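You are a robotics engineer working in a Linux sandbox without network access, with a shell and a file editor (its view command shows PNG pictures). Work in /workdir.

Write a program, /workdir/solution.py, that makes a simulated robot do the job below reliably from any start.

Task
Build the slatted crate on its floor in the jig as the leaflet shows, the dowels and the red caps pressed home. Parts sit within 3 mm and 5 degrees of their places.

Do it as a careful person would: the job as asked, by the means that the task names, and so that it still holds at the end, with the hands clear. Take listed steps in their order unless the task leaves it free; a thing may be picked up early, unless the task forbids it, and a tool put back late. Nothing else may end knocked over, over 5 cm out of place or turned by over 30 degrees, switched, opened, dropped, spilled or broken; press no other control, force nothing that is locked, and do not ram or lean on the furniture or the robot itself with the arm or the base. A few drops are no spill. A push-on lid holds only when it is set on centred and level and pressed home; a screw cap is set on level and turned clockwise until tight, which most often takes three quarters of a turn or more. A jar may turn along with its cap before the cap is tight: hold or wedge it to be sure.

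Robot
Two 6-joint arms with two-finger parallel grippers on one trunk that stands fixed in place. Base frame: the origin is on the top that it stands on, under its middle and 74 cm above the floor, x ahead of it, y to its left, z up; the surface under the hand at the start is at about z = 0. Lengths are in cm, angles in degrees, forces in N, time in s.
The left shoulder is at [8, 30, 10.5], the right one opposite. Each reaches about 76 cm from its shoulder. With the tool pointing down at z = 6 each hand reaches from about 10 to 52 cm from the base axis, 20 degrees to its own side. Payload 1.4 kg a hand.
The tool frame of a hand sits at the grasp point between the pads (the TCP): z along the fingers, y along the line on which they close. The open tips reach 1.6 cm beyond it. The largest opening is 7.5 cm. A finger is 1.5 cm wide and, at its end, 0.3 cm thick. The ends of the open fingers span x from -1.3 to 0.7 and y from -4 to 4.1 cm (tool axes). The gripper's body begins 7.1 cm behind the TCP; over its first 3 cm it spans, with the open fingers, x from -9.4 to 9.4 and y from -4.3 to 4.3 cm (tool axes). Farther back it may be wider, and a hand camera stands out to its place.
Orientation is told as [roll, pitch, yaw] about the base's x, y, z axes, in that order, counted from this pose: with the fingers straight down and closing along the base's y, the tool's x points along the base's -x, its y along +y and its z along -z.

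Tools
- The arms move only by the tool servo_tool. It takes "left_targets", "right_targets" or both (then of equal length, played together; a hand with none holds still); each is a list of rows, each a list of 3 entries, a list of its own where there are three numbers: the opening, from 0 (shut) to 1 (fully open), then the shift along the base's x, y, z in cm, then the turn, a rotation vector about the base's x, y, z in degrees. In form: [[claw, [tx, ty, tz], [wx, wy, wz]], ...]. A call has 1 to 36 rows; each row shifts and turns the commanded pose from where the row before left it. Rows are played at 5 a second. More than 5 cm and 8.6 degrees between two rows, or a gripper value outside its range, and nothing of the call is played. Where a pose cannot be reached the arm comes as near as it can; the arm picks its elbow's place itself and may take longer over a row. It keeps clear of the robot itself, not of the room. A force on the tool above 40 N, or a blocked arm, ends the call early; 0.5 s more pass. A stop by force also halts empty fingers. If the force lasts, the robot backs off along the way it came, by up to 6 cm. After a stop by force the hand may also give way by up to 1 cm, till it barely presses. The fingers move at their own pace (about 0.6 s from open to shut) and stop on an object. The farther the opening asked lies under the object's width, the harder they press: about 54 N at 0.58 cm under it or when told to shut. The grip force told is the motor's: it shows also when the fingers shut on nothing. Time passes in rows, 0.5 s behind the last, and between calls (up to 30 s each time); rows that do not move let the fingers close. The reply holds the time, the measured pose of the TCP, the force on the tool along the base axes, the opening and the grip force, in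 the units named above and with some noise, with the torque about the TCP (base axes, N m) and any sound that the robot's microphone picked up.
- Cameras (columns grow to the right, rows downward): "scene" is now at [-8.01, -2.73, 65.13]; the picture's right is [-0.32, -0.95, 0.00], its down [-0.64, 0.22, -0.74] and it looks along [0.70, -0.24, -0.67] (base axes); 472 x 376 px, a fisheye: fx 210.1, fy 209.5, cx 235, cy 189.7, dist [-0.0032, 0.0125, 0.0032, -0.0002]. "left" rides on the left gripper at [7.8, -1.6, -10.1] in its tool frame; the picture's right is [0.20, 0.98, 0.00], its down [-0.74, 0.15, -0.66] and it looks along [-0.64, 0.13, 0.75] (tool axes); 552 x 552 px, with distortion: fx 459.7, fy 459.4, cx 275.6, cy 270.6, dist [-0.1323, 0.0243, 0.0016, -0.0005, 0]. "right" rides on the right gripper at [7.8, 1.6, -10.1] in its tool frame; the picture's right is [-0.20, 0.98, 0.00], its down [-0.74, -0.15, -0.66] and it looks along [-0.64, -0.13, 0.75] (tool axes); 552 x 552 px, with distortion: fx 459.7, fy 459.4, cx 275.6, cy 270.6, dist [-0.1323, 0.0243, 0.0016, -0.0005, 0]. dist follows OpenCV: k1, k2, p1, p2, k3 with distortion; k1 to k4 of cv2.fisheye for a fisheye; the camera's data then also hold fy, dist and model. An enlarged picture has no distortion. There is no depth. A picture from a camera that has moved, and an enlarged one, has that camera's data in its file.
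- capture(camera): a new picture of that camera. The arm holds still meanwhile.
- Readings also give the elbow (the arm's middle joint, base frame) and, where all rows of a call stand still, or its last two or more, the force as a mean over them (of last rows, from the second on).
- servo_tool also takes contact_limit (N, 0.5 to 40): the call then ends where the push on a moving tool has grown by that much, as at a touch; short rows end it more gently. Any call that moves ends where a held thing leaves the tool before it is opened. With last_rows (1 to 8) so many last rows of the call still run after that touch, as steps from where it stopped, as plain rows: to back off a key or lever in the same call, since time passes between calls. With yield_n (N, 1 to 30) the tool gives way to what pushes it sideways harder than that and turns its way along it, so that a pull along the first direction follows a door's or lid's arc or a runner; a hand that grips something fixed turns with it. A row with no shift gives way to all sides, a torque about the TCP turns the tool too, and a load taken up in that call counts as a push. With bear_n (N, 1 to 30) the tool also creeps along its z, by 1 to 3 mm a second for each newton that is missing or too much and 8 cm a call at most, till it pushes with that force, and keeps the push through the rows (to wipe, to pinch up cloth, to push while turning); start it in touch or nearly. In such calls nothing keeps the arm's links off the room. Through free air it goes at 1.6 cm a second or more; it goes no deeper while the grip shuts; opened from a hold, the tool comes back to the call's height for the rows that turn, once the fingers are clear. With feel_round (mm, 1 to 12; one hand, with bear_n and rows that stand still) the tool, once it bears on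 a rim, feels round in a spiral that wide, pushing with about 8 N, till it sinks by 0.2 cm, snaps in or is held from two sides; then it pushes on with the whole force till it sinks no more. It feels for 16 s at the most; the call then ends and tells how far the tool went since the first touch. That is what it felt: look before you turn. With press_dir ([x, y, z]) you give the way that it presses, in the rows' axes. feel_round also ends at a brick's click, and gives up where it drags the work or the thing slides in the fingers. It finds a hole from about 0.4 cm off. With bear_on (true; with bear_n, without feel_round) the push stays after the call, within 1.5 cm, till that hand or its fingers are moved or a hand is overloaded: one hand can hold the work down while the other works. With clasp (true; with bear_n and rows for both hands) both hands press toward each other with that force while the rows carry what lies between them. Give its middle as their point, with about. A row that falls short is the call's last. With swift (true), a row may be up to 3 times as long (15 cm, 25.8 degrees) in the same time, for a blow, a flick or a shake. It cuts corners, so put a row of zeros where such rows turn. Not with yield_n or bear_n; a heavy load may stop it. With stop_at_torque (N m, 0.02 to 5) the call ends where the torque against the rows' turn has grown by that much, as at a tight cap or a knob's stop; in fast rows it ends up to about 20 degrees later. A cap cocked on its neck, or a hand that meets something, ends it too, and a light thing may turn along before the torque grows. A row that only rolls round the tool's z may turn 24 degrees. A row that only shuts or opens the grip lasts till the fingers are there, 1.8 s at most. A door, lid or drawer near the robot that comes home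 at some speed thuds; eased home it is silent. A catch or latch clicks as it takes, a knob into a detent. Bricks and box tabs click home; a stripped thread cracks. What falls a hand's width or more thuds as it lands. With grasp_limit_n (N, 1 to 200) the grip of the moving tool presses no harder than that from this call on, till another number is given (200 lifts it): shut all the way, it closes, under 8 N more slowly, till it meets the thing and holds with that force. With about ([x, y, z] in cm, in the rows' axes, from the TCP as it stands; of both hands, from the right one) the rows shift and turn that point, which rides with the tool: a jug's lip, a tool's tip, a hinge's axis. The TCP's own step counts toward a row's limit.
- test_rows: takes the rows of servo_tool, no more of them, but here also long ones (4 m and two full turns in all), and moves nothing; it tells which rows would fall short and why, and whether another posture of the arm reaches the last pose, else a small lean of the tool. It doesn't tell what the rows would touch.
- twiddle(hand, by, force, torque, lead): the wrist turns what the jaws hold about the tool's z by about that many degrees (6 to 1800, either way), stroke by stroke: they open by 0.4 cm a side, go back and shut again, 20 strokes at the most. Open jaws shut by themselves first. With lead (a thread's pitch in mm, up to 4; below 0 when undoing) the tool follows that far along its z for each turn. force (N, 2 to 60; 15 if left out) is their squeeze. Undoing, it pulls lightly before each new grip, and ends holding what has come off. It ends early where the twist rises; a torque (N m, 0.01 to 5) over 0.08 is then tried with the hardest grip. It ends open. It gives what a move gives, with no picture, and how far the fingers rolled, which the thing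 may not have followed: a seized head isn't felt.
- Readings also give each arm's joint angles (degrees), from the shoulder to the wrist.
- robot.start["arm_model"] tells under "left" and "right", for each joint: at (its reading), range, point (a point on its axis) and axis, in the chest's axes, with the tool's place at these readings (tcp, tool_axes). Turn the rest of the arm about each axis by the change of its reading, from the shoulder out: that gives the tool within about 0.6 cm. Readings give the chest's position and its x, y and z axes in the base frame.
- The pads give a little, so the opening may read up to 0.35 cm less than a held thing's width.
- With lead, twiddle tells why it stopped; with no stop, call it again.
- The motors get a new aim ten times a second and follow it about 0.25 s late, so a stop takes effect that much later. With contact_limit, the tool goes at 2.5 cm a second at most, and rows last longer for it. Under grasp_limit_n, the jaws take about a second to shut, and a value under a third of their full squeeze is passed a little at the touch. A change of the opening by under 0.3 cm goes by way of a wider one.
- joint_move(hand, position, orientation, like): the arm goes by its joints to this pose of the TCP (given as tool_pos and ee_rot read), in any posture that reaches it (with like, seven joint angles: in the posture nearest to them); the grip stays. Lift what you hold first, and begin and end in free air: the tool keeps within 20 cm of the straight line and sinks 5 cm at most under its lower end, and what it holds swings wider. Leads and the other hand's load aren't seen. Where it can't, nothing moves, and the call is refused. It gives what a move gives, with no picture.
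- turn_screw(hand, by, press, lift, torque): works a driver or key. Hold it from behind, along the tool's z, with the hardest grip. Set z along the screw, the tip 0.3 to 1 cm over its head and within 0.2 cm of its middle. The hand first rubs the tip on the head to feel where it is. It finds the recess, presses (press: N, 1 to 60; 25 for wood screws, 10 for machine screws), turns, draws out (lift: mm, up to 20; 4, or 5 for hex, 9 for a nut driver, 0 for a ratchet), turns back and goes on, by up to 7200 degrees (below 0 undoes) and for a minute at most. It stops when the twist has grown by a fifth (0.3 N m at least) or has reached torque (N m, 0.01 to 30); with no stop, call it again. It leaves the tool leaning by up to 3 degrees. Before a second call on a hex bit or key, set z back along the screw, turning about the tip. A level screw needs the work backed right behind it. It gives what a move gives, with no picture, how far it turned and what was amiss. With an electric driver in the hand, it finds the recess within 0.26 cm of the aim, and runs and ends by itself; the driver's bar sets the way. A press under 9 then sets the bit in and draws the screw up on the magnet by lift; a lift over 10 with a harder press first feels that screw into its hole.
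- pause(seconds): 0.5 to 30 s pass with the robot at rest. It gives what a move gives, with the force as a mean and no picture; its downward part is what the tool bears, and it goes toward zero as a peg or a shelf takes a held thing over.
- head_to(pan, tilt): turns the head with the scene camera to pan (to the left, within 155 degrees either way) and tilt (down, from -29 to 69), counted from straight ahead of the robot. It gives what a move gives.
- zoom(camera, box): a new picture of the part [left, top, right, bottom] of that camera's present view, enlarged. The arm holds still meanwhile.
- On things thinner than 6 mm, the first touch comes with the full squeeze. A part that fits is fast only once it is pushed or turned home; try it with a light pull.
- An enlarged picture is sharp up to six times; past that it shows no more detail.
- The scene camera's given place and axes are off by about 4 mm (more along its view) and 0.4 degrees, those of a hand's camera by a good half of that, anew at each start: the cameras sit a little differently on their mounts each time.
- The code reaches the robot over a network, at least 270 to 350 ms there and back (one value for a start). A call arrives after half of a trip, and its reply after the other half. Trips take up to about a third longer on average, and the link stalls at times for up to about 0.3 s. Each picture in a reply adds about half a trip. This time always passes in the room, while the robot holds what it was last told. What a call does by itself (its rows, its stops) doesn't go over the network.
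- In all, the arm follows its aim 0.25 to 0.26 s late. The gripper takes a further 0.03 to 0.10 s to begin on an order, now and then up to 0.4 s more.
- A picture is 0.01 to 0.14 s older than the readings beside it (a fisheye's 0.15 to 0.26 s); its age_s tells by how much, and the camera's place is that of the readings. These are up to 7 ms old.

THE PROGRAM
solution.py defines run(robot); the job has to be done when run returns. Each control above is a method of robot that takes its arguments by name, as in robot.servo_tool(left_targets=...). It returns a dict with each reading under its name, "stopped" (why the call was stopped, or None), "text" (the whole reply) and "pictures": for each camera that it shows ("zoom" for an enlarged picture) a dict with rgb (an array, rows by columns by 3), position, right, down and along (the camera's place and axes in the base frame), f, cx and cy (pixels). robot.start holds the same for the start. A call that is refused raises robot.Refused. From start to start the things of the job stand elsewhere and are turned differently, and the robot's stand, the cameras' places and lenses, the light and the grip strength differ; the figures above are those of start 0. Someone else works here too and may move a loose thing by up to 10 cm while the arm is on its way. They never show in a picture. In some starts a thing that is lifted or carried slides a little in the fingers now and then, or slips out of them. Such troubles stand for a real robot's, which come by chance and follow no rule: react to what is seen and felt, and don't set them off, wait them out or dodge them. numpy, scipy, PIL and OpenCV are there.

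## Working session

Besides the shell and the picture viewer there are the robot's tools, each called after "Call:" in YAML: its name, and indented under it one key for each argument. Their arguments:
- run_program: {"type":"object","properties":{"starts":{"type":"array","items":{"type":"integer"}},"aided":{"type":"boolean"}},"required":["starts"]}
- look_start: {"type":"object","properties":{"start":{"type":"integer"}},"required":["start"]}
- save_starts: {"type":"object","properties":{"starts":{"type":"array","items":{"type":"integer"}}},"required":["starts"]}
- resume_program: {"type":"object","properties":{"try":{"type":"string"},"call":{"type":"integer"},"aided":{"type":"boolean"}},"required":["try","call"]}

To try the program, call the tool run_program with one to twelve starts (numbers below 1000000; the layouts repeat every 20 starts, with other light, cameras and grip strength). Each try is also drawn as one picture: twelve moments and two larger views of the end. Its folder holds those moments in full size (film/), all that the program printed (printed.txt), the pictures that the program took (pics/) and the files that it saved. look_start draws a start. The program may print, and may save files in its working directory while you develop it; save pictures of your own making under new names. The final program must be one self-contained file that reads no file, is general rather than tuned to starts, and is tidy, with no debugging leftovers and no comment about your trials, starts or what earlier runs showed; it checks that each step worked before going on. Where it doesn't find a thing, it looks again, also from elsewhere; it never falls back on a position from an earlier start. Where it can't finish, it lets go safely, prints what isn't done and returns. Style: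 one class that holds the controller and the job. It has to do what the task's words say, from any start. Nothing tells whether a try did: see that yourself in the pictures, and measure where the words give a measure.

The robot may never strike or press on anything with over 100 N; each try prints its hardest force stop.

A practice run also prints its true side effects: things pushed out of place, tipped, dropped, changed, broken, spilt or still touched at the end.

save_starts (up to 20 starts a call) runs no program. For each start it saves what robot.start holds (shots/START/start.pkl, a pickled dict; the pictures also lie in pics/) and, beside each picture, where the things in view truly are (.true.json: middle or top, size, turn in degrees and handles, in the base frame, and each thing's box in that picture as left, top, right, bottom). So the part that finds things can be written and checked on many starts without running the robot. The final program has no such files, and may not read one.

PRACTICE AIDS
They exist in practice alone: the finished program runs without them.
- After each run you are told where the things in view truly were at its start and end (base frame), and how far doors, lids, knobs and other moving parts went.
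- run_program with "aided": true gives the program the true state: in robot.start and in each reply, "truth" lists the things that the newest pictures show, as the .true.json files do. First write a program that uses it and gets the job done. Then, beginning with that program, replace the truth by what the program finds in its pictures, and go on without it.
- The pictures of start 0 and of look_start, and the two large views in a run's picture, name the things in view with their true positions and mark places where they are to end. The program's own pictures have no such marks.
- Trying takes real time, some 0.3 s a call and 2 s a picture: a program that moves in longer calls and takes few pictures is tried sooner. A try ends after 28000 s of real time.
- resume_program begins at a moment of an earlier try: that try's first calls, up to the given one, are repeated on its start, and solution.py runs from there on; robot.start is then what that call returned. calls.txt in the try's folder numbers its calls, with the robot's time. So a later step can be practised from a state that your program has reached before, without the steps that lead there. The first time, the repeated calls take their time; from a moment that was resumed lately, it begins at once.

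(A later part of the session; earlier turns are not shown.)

```bash
cd /workdir; sed -n 1,82p src/p_*.py; cat src/o_*.py
```

```text
    # ------------------------------------------------------------ fitting the parts
    # A place takes one kind of part at its sockets. The part meets the work at the level `mouth` and ends at `level`.

    def on_floor(self, point):
        return carry(self.floor.T, point)

    def mouth(self, socket):
        """Where the next part meets the work at a socket: at the top of its dowel, if it has one."""
        if socket in self.dowels:
            return carry(self.where(self.dowels[socket]), DOWEL_LENGTH * EZ)
        return self.on_floor(SOCKETS[socket])

    def seat(self, place, part=None):
        """The pose in which a part ends in a place; of those that are alike, the one nearest to how it is turned."""
        shape, T = SHAPES[place.kind], self.where(part)
        points = self.on_floor(SOCKETS[place.sockets] + place.level * EZ)
        if shape.reach:
            return bar_pose(shape, *points, math.copysign(1, (points[0] - points[1]) @ T[:3, 0]))
        return upright(T, points[0])

    def off_seat(self, place, part):
        """How far each corner of a part is from where it is to end."""
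        return carry(self.where(part) - self.seat(place, part), part.shape.hull)

    def is_started(self, place, part):
        """Whether a part is past the mouths of a place."""
        return (np.abs(self.off_seat(place, part)).max(0) < (0.8, 0.8, place.mouth - place.level - 0.2)).all()

    def sockets_by_end(self, place, part):
        along = carry(inverse(self.where(part)), self.on_floor(SOCKETS[place.sockets]))[:, 0]
        return dict(zip(np.copysign(1, along), place.sockets))

    def assign(self, place, part):
        place.part, part.place, part.fitted, part.pressed = part, place, True, False
        if place.kind == "dowel":
            self.dowels[place.sockets[0]] = part
        else:
            part.sockets = self.sockets_by_end(place, part)

    def unassign(self, part):
        self.attach(part, None, self.where(part), 0.1, DEG)
        self.dowels = {socket: dowel for socket, dowel in self.dowels.items() if dowel is not part}
        part.place.part, part.fitted, part.sockets = None, False, {}

    def disturb(self, sockets, lean):
        """After a touch the floor may have shifted, and the dowels, these most, lean otherwise with all on them."""
        self.loosen(self.floor, (0.03, 0.03, 0), (0, 0, 0.15 * DEG))
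        for socket, dowel in self.dowels.items():
            if dowel.parent is self.floor:
                self.loosen(dowel, 0, (EX + EY) * (lean if socket in sockets else lean / 2))
        for part in self.things:
            if part.sockets and part.parent is self.floor:
                self.loosen(part, (0.3, 0.3, 0), (0, 0, 2 * DEG))
            for end, socket in part.sockets.items():
                self.tie(part, end * part.shape.reach * EX, self.dowels[socket])

    def watch(self, arm):
        """Sees the load and the work under it with every camera that is in place."""
        load = arm.load
        if load.sockets:
            self.disturb(load.sockets.values(), 0.8 * DEG)
        own = self.study(self.check_load(arm), load)
        views = self.outside_views(arm)
        seen = [self.sight(self.study(view, load), load, 0.35) for view in views]
        self.say("    v load", [fit and round(fit.support, 2) for fit in seen])  #DEV
        if best_support(seen) < 0.5:
            self.find_in_hand(arm, views + [own])

    def bring(self, arm, goal, points):
        """Carries the load to a pose over its goal, which it returns; the other hand comes to watch these points."""
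        track = self.plan_place(arm, arm.load.shape, inverse(arm.load.T), goal, self.obstacles(), 0.4)[1]
        self.study(self.scene_view(self.on_floor(6 * EZ), 16))
        self.carry_to(arm, track)
        around = (points[:, None] + lattice((-1.2, -1.2, -2.5), (1.2, 1.2, 2.5), 2.5)).reshape(-1, 3)
        self.post(self.arms[OTHER[arm.hand]], around, (24, 30, 37, 46), (12, 22, 34), heading(points.mean(0) + 9 * EX))
        self.loosen_load(arm, 0.1, DEG)
        self.watch(arm)
        return track[0]

    def line_up(self, arm, wanted, point):
        """Steers and watches in turn until the load has the pose wanted(), with most care for one point of it."""
        load, slant = arm.load, (0.9 if arm.load.shape.reach > 8 else 1.3) * DEG
    # ------------------------------------------------------------ mending what went wrong

    def free_hands(self):
        """Takes both hands clear of the work. A part that is started in its place stays there; another stays held."""
        for arm in self.arms.values():
            thing = arm.load
            if thing and thing.fitted:
                self.leave(arm)
            elif thing and arm.gap < arm.width - 0.5:
                print(f"A {thing.shape.label} slipped from the {arm.hand} hand.")
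                self.attach(thing, None, self.where(thing), 0, 0)
                arm.load, thing.missed, thing.sockets = None, LOST, {}
            elif thing:
                arm.doubts += 1
                self.raise_load(arm)
                continue
            if arm.opening == 0:
                self.set_fingers(arm, arm.gap + 1.0)
            if self.room(arm, self.true_joints(arm), arm.gap, self.obstacles()) < 0.9:
                self.withdraw(arm)

    def check_crate(self):
        """Makes sure that the crate stands where it stood, if need be with the empty hands out of the view."""
        for _ in range(2):
            view = self.scene_view(self.on_floor(6 * EZ), 16)
            seen = [self.sight(view, part, 0.35) for part in self.things if part.fitted]
            if seen.count(False) < 2 + 3 * sum(map(bool, seen)):
                return
            for arm in self.arms.values():
                if not arm.load:
                    self.park(arm)
        raise RuntimeError("the crate has left its place in the jig")

    def raise_load(self, arm):
        """Lifts the load straight up until it is clear of everything."""
        balls, path = self.obstacles(), [self.true_joints(arm)]
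        while self.room(arm, path[-1], arm.gap, balls, arm.load) < 0.7 and len(path) < 32:
            q = joints_for(arm, shifted(self.where(arm), 0.4 * len(path) * EZ))
            if q is None:
                break
            path.append(eased(arm, q))
        self.follow(arm, path, learn=0)
        sockets, arm.load.sockets = arm.load.sockets, {}
        self.disturb(sockets.values(), 1.5 * DEG)

    def plan_drag(self, arm, bar, end):
        """The cost and the tool's track for drawing a bar toward an arm with the shut fingertips in one hole."""
        hole, balls = carry(self.where(bar), (end * bar.shape.reach, 0, SLAT_THICK / 2 - 0.3)), self.obstacles(bar)
        taken = KDTree(np.r_[balls[balls[:, 2] < 4, :2], self.unsafe[:, :2]])
        outward, options = heading(hole - FOOT[arm.hand]), []
        for aside, length, pitch in itertools.product(range(-45, 46, 15), (10, 7, 5), (10, 20, 30, 36, 41, 45, 48)):
            way = -length * hinge(2, outward + aside * DEG)[:3, 0]
            swept = np.linspace(hole + np.outer(np.linspace(0.3, 1.2, 8), way), self.where(bar)[:3, 3] + way / 3, 5)
            room = taken.query(swept[..., :2])[0].min()
            T = aimed(ORIGIN, outward, pitch * DEG)
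            T = shifted(T, hole - carry(T, (0.65, 0, 1.65)))
            track = [shifted(T, shift) for shift in (1.8 * EZ, ORIGIN, way / 2, way, way + 3 * EZ)]
            shoved = max(0.0, -end * unit(way) @ self.where(bar)[:3, 0])
            options.append((abs(aside) / 40 + pitch / 30 - length / 4 + 3 * shoved + max(0.0, 3.5 - room), track))
        for cost, track in sorted(options, key=lambda entry: entry[0]):
            if all(self.posture(arm, T, [0.0], balls) is not None for T in track):
                return cost, track
        return np.inf, None

    def drag_nearer(self, parts):
        """Draws a bar that no grasp reaches over the table, after which it has to be looked for."""
        bars = [part for part in parts if part.shape.reach and not is_fallen(part.shape, self.where(part))]
        plans = [(*self.plan_drag(arm, bar, end), arm, bar)
                 for bar, arm, end in itertools.product(bars, self.arms.values(), (1, -1))]
        _, track, arm, bar = min(plans, key=lambda plan: plan[0], default=[None] * 4)
        if track is not None:
            self.say("drag", arm.hand, track[1][:3, 3], track[-2][:3, 3], joints_for(arm, track[1]) / DEG)  #DEV
            self.make_way(arm, [joints_for(arm, T) for T in track])
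            self.travel(arm, joints_for(arm, track[0]), 0.0)
            change = self.check_lying(arm, bar, self.where(bar))
            bar.missed = LOST
            for T in track[1:]:
                self.glide(arm, change @ T, 0.5, learn=0)

    def find_lost(self, place):
        """Looks for each part that isn't where it was; for one that this place can't do without, all over the table."""
        for thing in [thing for thing in self.things if thing.missed >= LOST]:
            self.lost.append(Record(kind=thing.shape.name, last=self.where(thing), searches=0))
            if thing.fitted:
                self.unassign(thing)
            self.forget(thing)
        for lost in self.lost:
            if lost.searches < 2 or lost.kind == place.kind and not (place.part or self.loose(place.kind)):
                around = [lost.last] * 3 + [pose(p=(28, y, 0)) for y in (0, 45, -45)]
                lost.searches += 1
                if self.locate(lost.kind, around[lost.searches % 6 - 1], 12 + 6 * min(lost.searches, 3)):
                    self.lost = [other for other in self.lost if other is not lost]
        for part in self.loose(place.kind):
            if not (place.part or part.parent) and self.is_started(place, part):
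                self.attach(part, self.floor, self.where(part), 0.1, DEG)
                self.assign(place, part)

    def is_in_the_way(self, part):
        """Whether a loose part reaches over the crate's floor."""
        points = carry(inverse(self.floor.T) @ self.where(part), part.shape.balls[:, :3])
        return (np.abs(points[:, :2]) < (8.5, 12.5)).all(1).any()

    def locate(self, kind, last, spread):
        """Finds a part again near its last known pose, however it lies now, by pictures from several sides."""
        centre, clutter = last[:3, 3] * [1, 1, 0], self.clutter
        covered = KDTree(np.r_[self.unsafe[:, :2], clutter[:, :2]])
        self.clutter = np.r_[clutter, balls_at(centre + lattice((-20, -20, 3), (20, 20, 3), 4), 2.8)]
        try:
            for arm in self.arms.values():
                self.park(arm)
            views = [self.study(self.scene_view(centre, spread + 8))]
            guesses = self.guess_poses(kind, centre, spread, views, covered)
            for attempt in range(6):
                aim = guesses[attempt // 2 % len(guesses)][0][:3, 3] if guesses and attempt % 3 != 1 else centre
                arms = [arm for arm in self.nearest_arms(aim) if not arm.load]
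                arm = arms[attempt // 3 % len(arms)]
                self.park(self.arms[OTHER[arm.hand]])
                area = aim * [1, 1, 0] + lattice((-10, -10, 2), (10, 10, 2), 5)
                if self.post(arm, area, (26, 33, 42), (40, 55, 70), heading(aim - views[-1].T[:3, 3]) + attempt / 3):
                    views.append(self.study(self.hand_view(arm)))
                    guesses = self.guess_poses(kind, centre, spread, views, covered)
                    if self.enter_best(kind, sum(guesses, [last]), views):
                        return True
            return False
        finally:
            self.clutter = clutter

    def guess_poses(self, kind, centre, spread, views, covered):
        """Sets of poses in which a part would explain holes, or patches of its colour, that nothing known explains."""
        shape, solids, chart = SHAPES[kind], self.solids(0.2), new_chart()
        for view in views:
            add_to_chart(chart, view, [solids])
        flat = [[T] for name, T in chart_bars(chart) + chart_caps(chart)
                if name == kind and size(T[:3, 3] - centre) < spread and covered.query(T[:2, 3])[0] > 0.7]
        low = centre + (-spread - 8, -spread - 8, 0.5)
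        points = low + 0.5 * np.stack(np.mgrid[:4 * spread + 32, :4 * spread + 32, :28], -1)
        from_furniture = KDTree(self.furniture[:, :2]).query(points[:, :, 0, :2])[0][..., None]
        in_reach = points[..., 2] < np.maximum(4.2, 22 - 1.5 * from_furniture)
        votes = np.full(in_reach.shape, -2.0 * len(views))
        votes[in_reach] = sum(colour_votes(view, shape.colour, points[in_reach], solids, covered) for view in views)
        votes -= points[..., 2] / 30
        return flat[:2] + [poses_along(shape, low + 0.5 * middle, axis) for middle, axis in likely_axes(votes, shape)]

    def enter_best(self, kind, guesses, views):
        """Enters a part at the guess whose outline fits best in the newest hand picture and the scene's."""
        shape, trials = SHAPES[kind], []
        for T in guesses:
            with self.supposing():
                thing = self.new_thing(kind, T, 0.4, (9 * DEG, 2.5 * DEG, 2.5 * DEG) if shape.reach else 4 * DEG)
                fits = [self.sight(view, thing, 0.4) for view in (views[-1], views[0])]
            if fits[0] and fits[1] is not False and (fits[1] or len(views) > 2):
                trials.append((sum((fit.hits - 0.45).sum() for fit in fits if fit), thing.T))
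        for worth, T in sorted(trials, key=lambda trial: -trial[0]):
            gap = clearance(self.solids(0.0), carry_balls(T, shape.balls))
            self.say("  located", kind, worth, T[:3, 3], T[:3, 0], T[:3, 2], gap)  #DEV
            rests = -1.05 < gap < 1.0 or kind == "dowel" and gap < 0 and abs(T[2, 2]) > 0.99
            if worth > (18 if shape.reach else 7) and rests and carry(T, shape.hull)[:, 2].min() > -0.33:
                thing = self.new_thing(kind, tidied(shape, T), 0.15, DEG)
                self.sight(views[-1], thing)
                self.sight(views[0], thing)
                return True
        return False
```

```bash
cd /workdir; cat src/n_*.py
```

```text
    # ------------------------------------------------------------ picking up and putting down
    # A goal lists the tracks that would do for a part, each with its cost. A track is a list of the part's poses.

    def way_out(self, arm, T, moves, gap, balls):
        """The first of these moves (inward, up, tilt) that takes the tool clear from a pose; the pose it ends in."""
        inward = unit((FOOT[arm.hand] - T[:3, 3]) * [1, 1, 0])
        for margin, (back, up, tilt) in itertools.product((1.1, 0.3), moves):
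            end = pose(turn(np.cross(EZ, inward) * tilt * DEG) @ T[:3, :3], T[:3, 3] + back * inward + up * EZ)
            if self.posture(arm, end, [gap], balls, margin) is not None and all(
                    self.posture(arm, U, [gap], balls, 0.15) is not None for U in straight(T, end, 1.2)[:-1]):
                return end
        return None

    def plan_pick(self, arm, thing, hold, scene, limit):
        """The cheapest way, under a limit, for an arm to get this hold on a thing where it lies; or None."""
        shape, lying, options = thing.shape, self.where(thing), []
        for cost, T in grasps(shape, lying, hold, scene.leans):
            q = self.posture(arm, T, [], None)
            if q is not None:
                options.append((cost + strain(arm, q) / 2 + self.dislike(arm, q), T, q))
        width = width_in(shape, hold)
        racked = shape.name == "dowel" and not is_fallen(shape, lying)
        lifts = [(0, RACK_TOP + 0.8 - lying[2, 3], 0)] if racked else APPROACHES
        for cost, T, q in sorted(options, key=lambda entry: entry[0]):
            if cost >= limit or self.room(arm, q, width, scene.others) < 0.25:
                continue
            skew, roll = np.abs(T[:3, 1] @ lying[:3, :3])[::2] * bool(shape.reach)
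            for gap in [7.0] if skew > 0.1 else [3.6] if 0.07 < roll < 0.5 else max(width, 2.4) + np.array([2, 1.2]):
                if self.room(arm, q, gap, scene.all) >= 0.25:
                    above = self.way_out(arm, T, APPROACHES, gap, scene.all)
                    lift = None if above is None else self.way_out(arm, T, lifts, width, scene.others)
                    if lift is not None and all(self.allows(arm, U, gap, scene.spare) for U in (T, above, lift)):
                        return Record(cost=cost, arm=arm, thing=thing, gap=gap, above=above, lift=lift, grasp=T)
        return None

    def dislike(self, arm, q):
        """The cost of a posture that is like those in which the arm has had a setback."""
        return sum(2.0 for other in arm.shunned if size(q - other) < 14 * DEG)

    def plan_place(self, arm, shape, hold, goal, balls, margin=1.0):
        """The goal's best track for an arm with this hold, with its cost; or None."""
        options, width = [], width_in(shape, hold)
        for cost, track in goal:
            postures = list(itertools.takewhile(lambda q: q is not None and joint_room(arm, q) > 3 * DEG * margin,
                                                (joints_for(arm, T @ hold) for T in track)))
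            if len(postures) == len(track):
                cramp = max(0.0, 8 - elbow_room((track @ hold)[:, :3, 3]).min()) / 2
                options.append((cost + cramp + max(strain(arm, q) + self.dislike(arm, q) for q in postures),
                                track, postures))
        for cost, track, postures in sorted(options, key=lambda entry: entry[0]):
            if all(self.room(arm, q, width + extra, balls) > 0.3 * margin for q in postures for extra in (0, 1)):
                return cost, track
        return None

    def plan_fetch(self, things, goal=None, last_resort=False):
        """The cheapest pick of one of these things; with a goal, one whose hold also serves there."""
        best, least = None, np.inf
        leans, spare = (ALL_LEANS, 0.0) if last_resort else (SLIGHT_LEANS if goal else STEEP_LEANS, 0.7)
        for thing in things:
            scene = Record(all=self.obstacles(), others=self.obstacles(thing), leans=leans, spare=spare)
            lying = self.where(thing)
            for (cost, hold), arm in itertools.product(holds(thing.shape, lying), self.arms.values()):
                if size(lying[:3, 3] - FOOT[arm.hand]) > 76 or cost >= least or goal and is_sideways(hold):
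                    continue
                place = self.plan_place(arm, thing.shape, hold, goal, scene.others) if goal else (0.0,)
                if place is not None and cost + place[0] < least:
                    pick = self.plan_pick(arm, thing, hold, scene, least - cost - place[0])
                    if pick is not None:
                        pick.cost += cost + place[0]
                        best, least = pick, pick.cost
        return best

    def loosen_lying(self, thing, shift, angle):
        """Admits that a thing may have leant over where it is stuck in, or slid on what it lies on."""
        R = self.where(thing)[:3, :3]
        propped = np.abs(R[2]).max() < math.cos(2 * DEG)
        if thing.parent is not None:
            self.loosen(thing, (shift / 5, shift / 5, 0), (angle, angle, 0))
        else:
            self.loosen(thing, shift * (EX + EY + propped * EZ), angle * (EZ + propped * (EX + EY)), axes=R.T)

    def check_lying(self, arm, thing, planned, *others):
        """Sees that a thing is still about where a pick was planned; returns the change of its pose."""
        view = self.hand_view(arm)
        self.study(view, thing, *others)
        self.loosen_lying(thing, 0.15, DEG)
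        seen = self.sight(view, thing, 0.35)
        if not seen:
            self.loosen_lying(thing, 0.6, 3 * DEG)
            seen = self.sight(view, thing, 0.4) or self.sight(self.scene_view(planned[:3, 3], 15), thing, 0.4)
        if not seen and not thing.fitted:
            thing.missed = LOST
            raise RuntimeError(f"the {thing.shape.label} isn't where it was")
        if size((self.where(thing) - planned)[:3, 3]) > 1.0 or size((self.where(thing) - planned)[:3, 0]) > 0.1:
            raise RuntimeError(f"the {thing.shape.label} has moved")
        return self.where(thing) @ inverse(planned)

    def pick(self, plan):
        """Looks at the thing on the way down and grips it; lifts a loose one and sees how it lies in the fingers."""
        arm, thing = plan.arm, plan.thing
        planned = self.where(thing)
        self.attempt = arm, joints_for(arm, plan.grasp)
        self.make_way(arm, [joints_for(arm, T) for T in (plan.above, plan.grasp, plan.lift)])
        if not all(self.allows(arm, T, plan.gap) for T in (plan.grasp, plan.above, plan.lift)):
            raise RuntimeError("the robot's own body is in the way")
        self.travel(arm, joints_for(arm, plan.above), plan.gap)
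        change = self.check_lying(arm, thing, planned)
        self.glide(arm, change @ straight(plan.grasp, plan.above, 0.5)[5])
        change = self.check_lying(arm, thing, planned, *self.things)
        self.glide(arm, change @ plan.grasp)
        self.settle(arm, EZ, carry(change @ plan.grasp, EZ), 0.07 if thing.parent else 0.12)
        self.grip(arm, thing)
        if not thing.fitted:
            if self.is_in_the_way(thing):
                self.raise_load(arm)
            else:
                self.glide(arm, change @ plan.lift, 0.8)
            self.check_load(arm)
        return arm

    def grip(self, arm, thing):
        """Shuts the fingers on a thing, which centres it between the pads and squares it, but for a bar's roll."""
        shape = thing.shape
        arm.width = width_in(shape, inverse(self.where(thing)) @ self.where(arm))
        self.set_fingers(arm, 0.0)
        if abs(arm.gap + 0.12 - arm.width) > 0.3:
            self.set_fingers(arm, 0.0)
        if abs(arm.gap + 0.12 - arm.width) > 0.3:
            thing.missed = LOST
            raise RuntimeError(f"the fingers didn't close on the {shape.label}")
        tool = self.where(arm)
        T = inverse(tool) @ self.where(thing)
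        across = unit(EY - T[:3, 2] * T[1, 2])
        if shape.reach or abs(T[1, 2]) > 0.7:
            across = max((*T[:3, 1:3].T, *-T[:3, 1:3].T), key=lambda axis: axis[1])
        axis = np.cross(across, EY)
        pivot = EZ + across * ((carry(T, middle_of(shape)) - EZ) @ across)
        swing = unit(axis) * math.asin(size(axis))
        roll = swing @ T[:3, 0] if shape.reach else 0.0
        R = turn(swing - 0.6 * roll * T[:3, 0])
        self.attach(thing, arm, tool @ pose(R, pivot * [1, 0, 1] - R @ pivot) @ T, 0.03 + abs(roll) / 3, 0.7 * DEG)
        self.loosen(thing, 0, 0.35 * roll * EX)
        arm.load, arm.doubts, thing.missed = thing, 2 * (abs(roll) > 9 * DEG), 0
        self.loosen_load(arm, 0.12, 1.5 * DEG)

    def loosen_load(self, arm, shift, angle, skew=0.07):
        """A held thing can slide along the pads and turn about the line between them; askew, it turns any way."""
        T = arm.load.T
        skew += 4 * min(abs(T[1, 2]), size(T[1, :2]))
        self.loosen(arm.load, (shift, 0.003, shift), (angle * skew, angle, angle * skew),
                    axes=T[:3, :3].T, pivot=carry(inverse(T), 0.7 * EZ))

    def check_load(self, arm):
        """Makes sure that the hand still has its load and finds its pose in the fingers; returns the picture."""
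        thing = arm.load
        if arm.gap < arm.width - 0.5:
            raise RuntimeError(f"the {thing.shape.label} slipped out of the fingers")
        view = self.hand_view(arm)
        self.loosen_load(arm, 0.03, 0.4 * DEG)
        if self.sight(view, thing, 0.33) is False:
            self.find_in_hand(arm, self.outside_views(arm) + [view])
        return view

    def outside_views(self, arm):
        """Pictures of a hand's load and what is under it, by the other hand if it is out and by the scene camera."""
        other, point, work = self.arms[OTHER[arm.hand]], self.where(arm.load)[:3, 3], self.on_floor(5 * EZ)
        views = [] if self.is_parked(other) else [self.hand_view(other)]
        return views + [self.scene_view(point + (work - point) / max(3, size(work - point) / 5), 15)]

    def find_in_hand(self, arm, views):
        """Finds by these pictures how a load lies that may have slid or turned far in the fingers."""
        thing = arm.load

        def suppose(angle):
            if angle is not None:
                thing.T = hinge(1, angle * DEG, EZ) @ shifted(thing.T, -EZ)
                self.loosen(thing, 0.06, (0.3 + 4 * EX * bool(thing.shape.reach)) * DEG, anew=True)
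                self.loosen_load(arm, 0.5, 3 * DEG, 0.5)

        hurdles = {None: 0.2, **{angle: 0.33 + abs(angle) / 700 for angle in range(-54, 55, 6)}}
        if not self.adopt_likeliest(thing, views, suppose, hurdles):
            raise RuntimeError(f"the {thing.shape.label} lies askew in the fingers")

    def carry_to(self, arm, track):
        """Takes the load to the start of a track, with the other arm out of the way of all of it."""
        postures = [joints_for(arm, T @ inverse(arm.load.T)) for T in track]
        self.attempt = arm, postures[0]
        self.make_way(arm, postures)
        self.travel(arm, postures[0])

    def release(self, arm, parent, T, shift, angle):
        """Opens the fingers a little, and draws them out if one is under the load. That is then expected at T."""
        thing, arm.load, tool = arm.load, None, self.where(arm)
        self.attach(thing, parent, T, shift, angle)
        self.set_fingers(arm, arm.width + 1.0)
        if abs(tool[2, 1]) > 0.4:
            self.glide(arm, shifted(tool, -3.8 * tool[:3, 2]), 0.5, learn=0)

    def withdraw(self, arm):
        """Opens the fingers as far as there is room and takes the hand straight out from the work."""
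        balls, q, T = self.obstacles(), self.true_joints(arm), self.where(arm)
        gap = max((arm.opening, 3.8, 4.6), key=lambda gap: round(self.room(arm, q, gap, balls), 1) + gap / 100)
        if gap > arm.opening + 0.3:
            self.set_fingers(arm, gap)
        out = self.way_out(arm, T, APPROACHES, arm.opening, balls)
        if out is None:
            out = tool_pose(arm, q + DETOURS[0])
        self.make_way(arm, [joints_for(arm, out)])
        self.glide(arm, out, 1.2, learn=0)

    def fetch(self, kind, goal):
        """Gets a part of this kind in hand, held so that it can go to the goal, by way of the table if need be."""
        for _ in range(5):
            arm = next((arm for arm in self.arms.values() if arm.load), None)
            if arm is None:
                parts = self.loose(kind)
                parts = [part for part in parts if self.is_in_the_way(part)] or parts
                plan = self.plan_fetch(parts, goal) or self.plan_fetch(parts)
                plan = plan or self.plan_fetch(parts, last_resort=True)
                if plan is None:
                    self.drag_nearer(parts)
                    raise RuntimeError(f"no {SHAPES[kind].label} was within reach")
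                arm = self.pick(plan)
            wanted, hold = arm.load.shape.name == kind, inverse(arm.load.T)
            sound = wanted and (arm.doubts < 2 or kind == "dowel") and not is_sideways(hold)
            if sound and self.plan_place(arm, SHAPES[kind], hold, goal, self.obstacles(), 0.4):
                return arm
            self.set_down(arm, goal if wanted else None)
        raise RuntimeError(f"no hold on the {SHAPES[kind].label} serves")

    def bare_spots(self, shape):
        """Places and headings on the bare table at which a part can lie with room round it."""
        balls, half = self.obstacles(), np.ptp(shape.hull, axis=0).max() / 2 - 1.2
        taken = KDTree(np.r_[balls[balls[:, 2] < 8, :2], self.unsafe[:, :2]])
        line, spots, found = np.outer(np.linspace(-half, half, 9), EX), lattice((9, -66, 0), (54, 66, 0), 3.0), []
        spots = spots[np.minimum(*(size(spots - foot) for foot in FOOT.values())) > 19]
        for yaw in np.arange(0, 180, 22.5 if half > 1 else 180) * DEG:
            room = taken.query((spots[:, None] + carry(hinge(2, yaw), line))[..., :2])[0].min(1)
            found += [(max(0.0, 5.5 - r), hinge(2, yaw, p)) for p, r in zip(spots, room) if r > 3.4]
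        return found

    def plan_set_down(self, arm, goal):
        """A pose in which to let go of the load, and the one it will lie in, fit to be picked for the goal."""
        thing, shape, balls = arm.load, arm.load.shape, self.obstacles()
        taker = self.nearest_arms(goal[0][1][-1][:3, 3])[0] if goal else arm
        held, best, tried = thing.T, None, 0
        tipped = letting_go(shape, inverse(held))

        def rank(entry):
            mine, theirs = (entry[1][:3, 3] - FOOT[one.hand] for one in (arm, taker))
            radial = abs(unit(theirs) @ entry[1][:3, 0])
            return 3 * entry[0] + abs(size(theirs) - 34) + abs(size(mine) - 36) / 2 - 6 * radial

        for _, spot in sorted(self.bare_spots(shape), key=rank):
            poses = [T @ tipped for T in alike(SHAPES["cap" if shape.name == "cap" else "long"], spot)]
            place = self.plan_place(arm, shape, inverse(held), [(0.0, descent(T, 4.5, 0.3)) for T in poses], balls)
            if place is None:
                continue
            T = shifted(place[1][-1], -0.3 * EZ)
            middle = carry(T, middle_of(shape)) * [1, 1, 0]
            lying = T if is_fallen(shape, tipped) else upright(T, middle - shape.hull[:, 2].min() * EZ)
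            thing.parent, thing.T, arm.load = None, lying, None
            try:
                plan = goal and self.plan_fetch([thing], goal)
            finally:
                thing.parent, thing.T, arm.load = arm, held, thing
            cost, tried = plan.cost if plan else 99, tried + 1
            best = (cost, T, lying) if best is None or cost < best[0] else best
            if goal is None or best[0] < 2 + tried / 3 or tried > 30:
                break
        if best is None:
            raise RuntimeError(f"there is no room to put the {shape.label} down")
        return best[1:]

    def set_down(self, arm, goal=None):
        """Lays the load on the table. One that is held sideways is tipped so that it falls upright."""
        thing = arm.load
        spot, lying = self.plan_set_down(arm, goal)
        self.carry_to(arm, descent(spot, 4.5, 0.3))
        self.study(self.check_load(arm), thing)
        self.glide(arm, shifted(spot, 0.08 * EZ) @ inverse(thing.T), 0.8, learn=0)
        self.release(arm, None, lying, 0.01, 0.002)
        self.loosen_lying(thing, *((1.0, 8 * DEG) if spot[2, 2] < 0.99 else (0.3, 2 * DEG)))
        self.withdraw(arm)
        self.study(self.hand_view(arm))

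    def set_down_loads(self):
        for arm in self.arms.values():
            if arm.load:
                self.set_down(arm)

    def strokes(self, shape, cap):
        """The goal of a slat that is to push a cap away from an arm's foot, to where there is room to grip it."""
        start, balls, goal = self.where(cap)[:3, 3] * [1, 1, 0], self.obstacles(cap), []
        balls = balls[size(balls[:, :3] - start) < 45]
        taken = KDTree(np.r_[balls[balls[:, 2] < 8, :2], self.unsafe[:, :2]])
        for way in circle(24):
            path = start + np.outer(np.arange(1, 18), way)
            room = taken.query(path[:, :2])[0]
            passable = np.logical_and.accumulate(room > min(2.2, taken.query(start[:2])[0] - 0.05))
            costs = np.arange(len(path)) / 8 + (5 - room).clip(0) + (3.5 - elbow_room(path)).clip(0)
            costs[~passable | (room < 2.7) | (elbow_room(path) < 0.4)] = np.inf
            for side, tilt, overhang in RAKES if costs.min() < np.inf else ():
                track = stroke(shape, start, path[costs.argmin()], side, tilt * DEG, overhang)
                gap = min(clearance(placed(shape.solid, T), balls) for T in track[:2] + straight(track[1], track[-2]))
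                if gap > 0.4:
                    cost = costs.min() + (tilt / 18) ** 2 + 1 / gap + 1.5 / overhang
                    goal += [(cost, [T @ hinge(2, spin) for T in track]) for spin in (0, math.pi)]
        return sorted(goal, key=lambda entry: entry[0])[:120]

    def plan_rake(self):
        """A cap that lies too close to an arm's foot, the strokes that free it, and the pick of a slat for them."""
        for cap, kind in itertools.product(self.loose("cap"), ("long", "green", "short")):
            if elbow_room(self.where(cap)[:3, 3]) < 0 and self.loose(kind):
                goal = self.strokes(SHAPES[kind], cap)
                plan = goal and self.plan_fetch(self.loose(kind), goal)
                if plan:
                    return cap, goal, plan
        return None

    def rake(self, cap, goal, plan):
        """Pushes a cap with a slat, lays the slat down, and sees where the cap has got to."""
        arm = self.pick(plan)
        slat, start = arm.load, self.where(cap)
        balls = self.obstacles()
        places = filter(None, (self.plan_place(arm, slat.shape, inverse(slat.T), [way], balls, 0.4) for way in goal))
        for cost, track in sorted(places, key=lambda place: place[0]):
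            if all(self.allows(arm, T @ inverse(slat.T), arm.width, 0.3) for T in track[:3]):
                break
        else:
            raise RuntimeError(f"the {slat.shape.label} is held badly for pushing a cap")
        self.say("  rake", cost, start[:3, 3], track[1][:3, 3], track[-2][:3, 3], track[1][:3, 0] * 10)  #DEV
        self.carry_to(arm, track)
        self.loosen_load(arm, 0.1, DEG)
        self.study(self.check_load(arm), slat)
        self.study(self.scene_view(track[1][:3, 3], 18))
        cap.missed = LOST
        for T in (track[1], track[-2], track[-1]):
            self.glide(arm, T @ inverse(slat.T), 0.5)
        push = (track[-2] - track[1])[:3, 3]
        self.attach(cap, None, shifted(start, push - 0.9 * unit(push)), 0.01, 0.002)
        self.loosen_lying(cap, 0.8, 0.0)
        arm.shunned.append(self.attempt[1])
        self.set_down(arm)
        if self.post(arm, cap.T[:3, 3] + lattice((-2, -2, 1), (2, 2, 1), 2), (18, 24, 32), (45, 60, 75)):
            self.study(self.hand_view(arm))

    def rake_out(self):
        """Gets the caps away from the arms' feet while there is a slat to do it with."""
        for _ in range(6):
            self.set_down_loads()
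            self.find_lost(self.todo[-1])
            work = self.plan_rake()
            if work is None:
                return
            self.rake(*work)
```

```bash
cd /workdir; cat src/l_*.py; cat c73.py; cat c71.py; cat src/z_dev.py
```

```text
    # ------------------------------------------------------------ moving the arms

    def ask(self, control, **arguments):
        try:
            reply = getattr(self.robot, control)(**arguments)
        except self.robot.Refused as refusal:
            raise RuntimeError(f"{control} was refused: {refusal}") from None
        if "left_tool_pos" in reply:
            self.reading = reply
        heard = str(reply.get("heard"))
        self.snapped = (self.snapped or "snap" in heard) and "pop" not in heard
        return reply

    def read_arm(self, arm):
        q = joints_for(arm.told, self.told_pose(arm.hand))
        self.note_joints(arm, np.delete(self.reading[arm.hand + "_joint angles"], 2) * DEG if q is None else q)
        arm.gap = self.reading[arm.hand + "_finger_gap"]

    def play(self, arm, commands, back_off=True):
        """Sends commanded poses as rows. A call that is cut short is a setback; from a limit the arm backs off."""
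        commands = [T for A, B in zip([arm.command] + commands, commands) for T in straight(A, B, 4.9, 8.4 * DEG)]
        for first in range(0, len(commands), 36):
            poses = [arm.command] + commands[first:first + 36]
            rows = [servo_row(arm.opening, A, B) for A, B in zip(poses, poses[1:])]
            reply = self.ask("servo_tool", **{arm.hand + "_targets": rows})
            self.read_arm(arm)
            arm.command = poses[-1]
            if reply["stopped"] or "approached as far" in reply["text"]:
                arm.command = self.told_pose(arm.hand)
                if back_off and not reply["stopped"]:
                    reached = np.argmin([size((T - arm.command)[:3, 3]) for T in poses])
                    self.play(arm, poses[max(reached - 1, 0)::-1][:3], back_off=False)
                raise RuntimeError(f"the {arm.hand} arm stopped ({reply['stopped'] or 'out of reach'})")

    def allows(self, arm, T, gap, spare=0.0):
        """Whether the robot lets the tool take a pose, with this much to spare; near its own body it is asked."""
        links = body_poses(arm, joints_for(arm, T))
        solid = np.r_[placed(gripper(arm.hand, gap).solid, links[6]), arm_solid(links)[3:]]
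        if min(clearance(solid, stand_balls()), clearance(solid[:-3], own_balls(links)[:-3])) > 4.5:
            return True
        inward = min(((foot - T[:3, 3]) * [1, 1, 0] for foot in FOOT.values()), key=size)
        q = joints_for(arm, shifted(T, spare * unit(inward) - 0.3 * EZ))
        if q is None:
            return False
        row = servo_row(gap, arm.command, tool_pose(arm.told, q - arm.offset))
        answer = self.ask("test_rows", **{arm.hand + "_targets": [row]})["text"]
        in_the_way = "the other arm" in answer and not self.is_parked(self.arms[OTHER[arm.hand]])
        return in_the_way or "no clear posture" not in answer

    def set_fingers(self, arm, opening):
        arm.opening = min(opening, FULL_GAP)
        self.play(arm, [arm.command] * 2)

    def follow(self, arm, path, learn=0.3):
        """Goes through true joint angles, one set a row, and learns this share of what the tool misses at the end.

        A moving joint is led by its play and friction. One that rests is held in the middle of both.
        """
        last, sense, commands = self.true_joints(arm), np.zeros(6), []
        for q in path:
            going = np.abs(q - last) > LEAST_STEP
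            sense, last = np.where(going, np.sign(q - last), sense), np.where(going, q, last)
            aim = within_stops(arm.told, q - self.error_map(arm, q, sense) @ self.state[arm.at], 0.7 * DEG)
            commands.append(tool_pose(arm.told, aim + FRICTION_LAG * sense))
        self.play(arm, commands + 2 * commands[-1:])
        self.moves.append((arm.hand, len(path), learn, self.n, sense, aim, aim + FRICTION_LAG * sense, arm.q))  #DEV
        links = link_poses(arm.told, arm.q)
        H = np.linalg.inv(twist_map(inverse(links[6])) @ joint_twists(arm, links))[sense != 0] * COMMAND_SPREAD
        miss = H.T @ np.linalg.solve(H @ H.T + (0.03 * DEG) ** 2 * np.eye(len(H)), (arm.q - aim)[sense != 0])
        arm.command = arm.command @ small(learn * COMMAND_SPREAD * miss / max(1, size(miss) / 4))

    def glide(self, arm, T, pace=1.0, learn=0.3):
        """Moves the tool straight to a pose, by about this many cm a row, easing in at the end."""
        poses = straight(self.where(arm), T, pace, 3 * pace * DEG)
        if len(poses) > 1 and pace > 0.5:
            poses[-1:] = straight(poses[-2], T, pace / 2.5)
        path = [joints_for(arm, U) for U in poses]
        if any(q is None or joint_room(arm, q) < -2.5 * DEG for q in path):
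            raise RuntimeError(f"the {arm.hand} arm can't get there")
        self.follow(arm, [eased(arm, q) for q in path], learn)

    def nudge(self, arm, point, target, learn=0.4):
        """Takes a point of the tool frame to a target close by. The soft wrist rests; the stiff joints do it."""
        q = self.true_joints(arm)
        rows = int(size(target - carry(self.where(arm), point)) / 0.3) + 1
        self.follow(arm, np.linspace(q, reaching(arm, q, point, target), rows + 1)[1:], learn)

    def settle(self, arm, point, target, tolerance=0.045):
        for _ in range(5):
            if size((target - carry(self.where(arm), point)) * [1, 1, 0.4]) < tolerance:
                break
            self.nudge(arm, point, target)

    def travel(self, arm, goal, opening=None):
        """Goes to joint angles by a path that is clear of everything, if need be after parking the other arm."""
        opening = arm.opening if opening is None else opening
        self.make_way(arm, [goal])
        for margin, guesses in ((2.0, 15), (1.4, 30), (1.3, 60), (0.7, 100)):
            if guesses > 30 and goal is not PARKED:
                self.park(self.arms[OTHER[arm.hand]])
            stations = self.route(arm, goal, arm.gap if arm.load else max(arm.gap, opening), margin, guesses)
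            if stations is not None:
                return self.go_along(arm, stations, opening)
        raise RuntimeError(f"there is no clear path for the {arm.hand} arm")

    def go_along(self, arm, stations, opening):
        """Goes from one set of joint angles to the next, slowly at the bends."""
        path = np.concatenate([*np.linspace(stations[:-1], stations[1:], 30, endpoint=False, axis=1), stations[-1:]])
        poses = np.array([tool_pose(arm, q) for q in path])
        steps = np.array([as_step(inverse(A) @ B) for A, B in zip(poses, poses[1:])])
        rows = np.maximum(size(steps[:, :3]) / 3.8, size(steps[:, 3:]) / (6.5 * DEG)) * (1.25 if arm.load else 1)
        passed = np.r_[0, np.cumsum(rows)]
        from_bend = np.abs(passed[1:, None] - rows[:, None] / 2 - passed[::30]).min(1)
        clock = np.r_[0, np.cumsum(rows / np.clip(np.sqrt(from_bend / 2), 0.12, 1))]
        ticks = np.linspace(0, clock[-1], int(clock[-1]) + 2)[1:]
        arm.opening = opening
        self.follow(arm, np.array([np.interp(ticks, clock, angles) for angles in path.T]).T)

    def park(self, arm):
        if not self.is_parked(arm):
            self.travel(arm, PARKED)

    def is_parked(self, arm):
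        return size(self.true_joints(arm) - PARKED) < 8 * DEG

    def make_way(self, arm, postures):
        """Parks the other arm if it would be close to this one in any of these postures."""
        other = self.arms[OTHER[arm.hand]]
        balls = arm_balls(other, body_poses(other, self.true_joints(other)))
        for q in postures:
            links = body_poses(arm, q)
            solid = [arm_solid(links), placed(gripper(arm.hand, FULL_GAP).solid, links[6])]
            solid += [placed(arm.load.shape.solid, links[6] @ arm.load.T)] if arm.load else []
            if clearance(np.concatenate(solid), balls) < 3:
                self.park(other)
                break

    # ------------------------------------------------------------ room to move

    def obstacles(self, *without):
        """Balls on everything that stands on the table, but for these things and what the hands hold."""
        standing = [thing for thing in self.things
                    if not any(thing is other for other in (*without, *(arm.load for arm in self.arms.values())))]
        parts = [carry_balls(self.where(thing), thing.shape.balls) for thing in standing]
        return np.concatenate(parts + [self.furniture, self.clutter])

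    def room(self, arm, q, gap, balls, load=None):
        """The least clearance of an arm and its load; parts far from the fingertips count as bigger."""
        links = body_poses(arm, q)
        tool, body = links[6], gripper(arm.hand, round(gap, 1))
        own = np.r_[own_balls(links), self.parked_balls[OTHER[arm.hand]]]
        offset = balls[:, :3] - carry(tool, (0, 0, -7))
        distance = np.sqrt(np.einsum("ij,ij->i", offset, offset)) - balls[:, 3]
        solid = placed(np.r_[body.solid[:6], grown(body.solid[6:], 0.3)], tool)
        gaps = [carry(tool, body.tips)[:, 2].min() + 0.2, carry(tool, body.bulges)[:, 2].min() - 0.4,
                clearance(solid, np.r_[own, balls[distance < 15]]),
                clearance(arm_solid(links)[2:], balls[(balls[:, 2] > 7.5) & (distance < 45)]) - 0.6]
        if load is not None:
            gaps += [carry(tool @ load.T, load.shape.hull)[:, 2].min() + 0.5,
                     clearance(placed(load.shape.solid, tool @ load.T), np.r_[own, balls[distance < 26]])]
        return min(gaps)

    def posture(self, arm, T, gaps, balls, margin=0.3, load=None):
        """The joint angles for a tool pose, if it is in reach and clear with the fingers at each of these gaps."""
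        q = joints_for(arm, T)
        if q is None or joint_room(arm, q) < 2.5 * DEG or any(self.room(arm, q, g, balls, load) < margin for g in gaps):
            return None
        return q

    def route(self, arm, goal, gap, margin, guesses):
        """Joint angles to pass through on the shortest clear way; near its ends less room will do."""
        other = self.arms[OTHER[arm.hand]]
        balls = arm_balls(other, body_poses(other, self.true_joints(other))) + [0, 0, 0, 1]
        balls, start = np.r_[self.obstacles(), balls], self.true_joints(arm)
        ends = [(q, self.room(arm, q, gap, balls, arm.load) - 0.2) for q in (start, goal)]

        def spare_room(q):
            wanted = min([margin] + [room + 0.07 * size((q - end) * JOINT_REACH) for end, room in ends])
            return self.room(arm, q, gap, balls, arm.load) - wanted

        def clear(a, b):
            length, gone = size((b - a) * JOINT_REACH), 0.0
            while gone < length:
                spare = spare_room(a + (b - a) * gone / length)
                if spare < 0:
                    return False
                gone += 0.7 + 0.7 * min(spare, 3)
            return True

        mix = self.chance.uniform(-0.2, 1.2, (guesses, 1)).clip(0, 1)
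        guessed = start + mix * (goal - start) + self.chance.normal((0, -12, -10, 5, 0, 0), 14, (guesses, 6)) * DEG
        between = within_stops(arm, np.r_[start + DETOURS, goal + DETOURS, guessed], 3 * DEG)
        nodes = np.array([start, goal] + [q for q in between if spare_room(q) > 0])
        lengths, checked = size((nodes[:, None] - nodes) * JOINT_REACH) + 8, set()
        while True:
            distance, onward = dijkstra(lengths, indices=1, return_predecessors=True)
            if np.isinf(distance[0]):
                return None
            way = [0]
            while way[-1] != 1:
                way.append(onward[way[-1]])
            for a, b in zip(way, way[1:]):
                if (a, b) not in checked and not clear(nodes[a], nodes[b]):
                    lengths[a, b] = lengths[b, a] = 0
                    break
                checked.add((a, b))
            else:
                return nodes[way]

from c61 import *
ims=[]
for k in sys.argv[1:]:
    R=Replay('030_start'+k); d=Dev(R,io.StringIO()); Dev.checkpoint=Dev.save=lambda s:None
    try: d.survey()
    except End as e: print('diverged',e); continue
    open(f'v/st_{k}.pkl','wb').write(d.snapshot()); ims.append(top(d))
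sheet(ims,cols=2,size=570,labels=sys.argv[1:])
from c22 import *
np.set_printoptions(precision=1,suppress=True,linewidth=200)
for run,n,hand in (('030_start615',1140,'right'),('030_start614',712,'left')):
    d=state(f'runs/{run}/state{n}.pkl'); L=pickle.load(open(f'runs/{run}/log.pkl','rb')); arm=d.arms[hand]
    d.reading=[x[3] for x in L[:n] if 'left_tool_pos' in x[3]][-1]; d.read_arm(arm); C=d.told_pose(hand); B=d.obstacles(); print(run,d.floor.T[:3,3],arm.gap,L[n][3][hand+'_finger_gap'],L[n][3][hand+'_wrist_force'])
    for k,x in enumerate(L[n][2][hand+'_targets'][:15]):
        C=pose(turn(np.array(x[2])*DEG)@C[:3,:3],C[:3,3]+x[1]); q=joints_for(arm.told,C)+arm.offset; T=tool_pose(arm,q)@arm.load.T
        print(k+1,T[:3,3],round(clearance(placed(arm.load.shape.solid,T),B),1),round(d.room(arm,q,2.4,B),1),end=' | ')
    print()


import pickle, time, traceback, os, sys
KIND={'long drilled slat':'long','short drilled slat':'short','green slat':'green','crate handle':'handle','corner dowel':'dowel','dowel cap':'cap'}
RESUME=None
STOP_AFTER=99
TIME_CAP=3000
_print=print
def print(*a,**k):
    if not str(a[0]).startswith('Setback'): _print(*a,**k)
class Dev(CrateBuilder):
    def __init__(self,robot,out='log.txt'):
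        self.n=0; self.log=[]; self.moves=[]; self.views=[]; self.out=open(out,'w') if isinstance(out,str) else out; self.t0=time.time(); self.truth=None; self.npic=0
        self.log.append((0,'start',{},self.strip(robot.start),None)); self.robot=robot
        if not RESUME: super().__init__(robot)
    def strip(self,r):
        r=dict(r); r['pictures']={c:{k:v for k,v in p.items() if k!='rgb'} for c,p in r.get('pictures',{}).items()}; return r
    def say(self,*a):
        with np.printoptions(precision=1,suppress=True,linewidth=220): print(self.n,*a,file=self.out); self.out.flush()
    def ask(self,control,**kw):
        r=super().ask(control,**kw); self.n+=1; self.log.append((self.n,control,kw,self.strip(r),None)); self.npic+=len(r.get('pictures',{}))
        if r.get('pictures'): self.truth=r.get('truth')
        if r.get('time_s',0)-self.log[0][3]['time_s']>TIME_CAP: raise KeyboardInterrupt
        extra=[l for l in r['text'].split('\n') if l and not l.startswith(('left_','right_','time_s','chest','head pan','left joints allow','right joints allow','taken','stops so far')) and 'times; it has' not in l]
        if extra: self.say('   !',extra)
        return r
    def adopt(self,picture,camera):
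        v=super().adopt(picture,camera); v.n=self.n; v.truth=self.truth; v.name=camera.parent.hand or 'scene'; self.views.append((self.n,self.npic-1,v.name,v.fits)); return v
    def errors(self,truth):
        o=[]; E={}
        for t in self.things:
            c=carry(self.where(t),(t.shape.hull.min(0)+t.shape.hull.max(0))/2); C=[c-x['centre'] for x in truth or [] if KIND.get(x['name'])==t.shape.name]
            if C and size(min(C,key=size))<2.5: E[id(t)]=(t,min(C,key=size))
        return E
    def study(self,view,*done):
        super().study(view,*done); E=self.errors(view.truth); ix={id(t):i for i,t in enumerate(self.things)}
        self.say('    v',view.n,view.name[0],' '.join(f"{t.shape.name[0]}{ix.get(id(t),'?')}:{f.support*100:.0f}"+(f"/{f.surprise:.0f}" if f.surprise>8 else '')+('' if s else f'X{len(f.marks)}') for t,Y,f,s in view.fits),'|',' '.join(f"{t.shape.name[0]}{ix[id(t)]}{np.round(e*10).astype(int).tolist()}".replace(' ','') for t,e in E.values() if t.parent is not None and (t.parent.hand or not t.shape.reach)))
        return view
    def snapshot(self):
        d={k:v for k,v in self.__dict__.items() if k not in('robot','out','log','moves','views','t0','n','npic','truth','survey')}
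        d['reading']=self.strip(self.reading); d['cache']={}; d['chart']=None; d['album']=[]
        w=self.head.wide_view; self.head.wide_view=Record(**{**w.__dict__,'rgb':np.zeros(w.rgb.shape[:2]+(0,)),'cache':{}})
        S=[t.shape for t in self.things]
        for t in self.things: t.shape=t.shape.name
        s=pickle.dumps(d); self.head.wide_view=w
        for t,x in zip(self.things,S): t.shape=x
        return s
    def restore(self,s):
        d=pickle.loads(s); self.__dict__.update(d)
        for t in self.things: t.shape=SHAPES[t.shape]
        for a in self.arms.values(): a.__dict__.setdefault('doubts',0)
        if self.furniture[0,3]==1.1: self.furniture=np.r_[stand_balls(),self.furniture[186:]]
        if np.allclose(self.furniture[0],[3.3,21,0,1]): self.furniture=np.r_[stand_balls(),self.furniture[574:]]
        self.parked_balls={hand:own_balls(link_poses(arm.told,PARKED)) for hand,arm in self.arms.items()}
        if self.todo and isinstance(self.todo[0],tuple):
            for a in self.arms.values(): a.told.offset=0; a.offset=self.true_joints(a)-a.q; a.__dict__.setdefault('shunned',[]); a.__dict__.setdefault('width',0)
            self.lost=[]; self.snapped=False; self.attempt=None; P=leaflet(); n=20-len(self.todo); self.todo=P[n:]
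            for t in self.things: t.sockets={}; t.place=None
            for p in P[:n]: self.assign(p,min((t for t in self.things if t.shape.name==p.kind),key=lambda t:np.abs(self.off_seat(p,t)).max()))
    def save(self):
        pickle.dump(self.log,open('log.pkl','wb')); pickle.dump(self.moves,open('moves.pkl','wb'))
        pickle.dump([(n,k,c,[(t.shape.name,Y@small(f.step),f.marks[:,:3].astype(np.float32),f.hits.astype(np.float16),s,Y) for t,Y,f,s in F]) for n,k,c,F in self.views],open('views.pkl','wb'))
    def setback(self,e):
        self.say('SETBACK',e,'@',' '.join(x.name for x in traceback.extract_tb(e.__traceback__)[1:] if x.name!='g')); self.checkpoint(); self.save()
    def checkpoint(self):
        open(f'state{self.n}.pkl','wb').write(self.snapshot())
def _wrap(name,fmt=None,cp=False):
    f=getattr(CrateBuilder,name)
    def g(self,*a,**k):
        if cp:
            self.checkpoint()
            if name!='rake' and 20-len(self.todo)>=STOP_AFTER: raise KeyboardInterrupt
        if fmt: self.say(name,*fmt(self,*a))
        t=time.time(); r=f(self,*a,**k)
        if not fmt and time.time()-t>4: self.say('   slow',name,round(time.time()-t))
        return r
    g.__name__=name; setattr(Dev,name,g)
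for _n in ('fit','leaning_places'): _wrap(_n,lambda s,*a:([(p.kind,p.sockets,round(p.level,1)) for p in a],'=== t',s.reading['time_s'],'real',round(time.time()-s.t0)),True)
_wrap('pick',lambda s,p,*a:(p.arm.hand,p.thing.shape.name,s.where(p.thing)[:3,3],'cost',round(p.cost,1),'gap',p.gap,'at',(inverse(s.where(p.thing))@p.grasp)[:3,3],'pitch/roll',np.degrees(np.arcsin(-p.grasp[2,:2])),'q',np.round(joints_for(p.arm,p.grasp)/DEG)))
for _n in ('set_down','insert'): _wrap(_n,lambda s,a,*r:(a.hand,))
_wrap('rake',lambda s,c,g,p:(len(g),'t',s.reading['time_s']),True)
_wrap('locate',lambda s,k,T,r:(k,T[:3,3]))
for _n in ('route','plan_rake','plan_fetch','viewpoint','guess_poses','enter_best'): _wrap(_n)
def run(robot):
    d=Dev(robot); msg='done'
    try:
        if RESUME:
            import base64,zlib; d.restore(zlib.decompress(base64.b64decode(RESUME))); d.survey=lambda:None; d.build()
        else: d.build()
    except BaseException as e: d.say(traceback.format_exc()); msg='FAIL '+repr(e)
    finally: d.save()
    print(msg,'calls',d.n,'pics',d.npic,'real',round(time.time()-d.t0),'cpu',round(time.process_time()),'left',len(getattr(d,'todo',[])))
```

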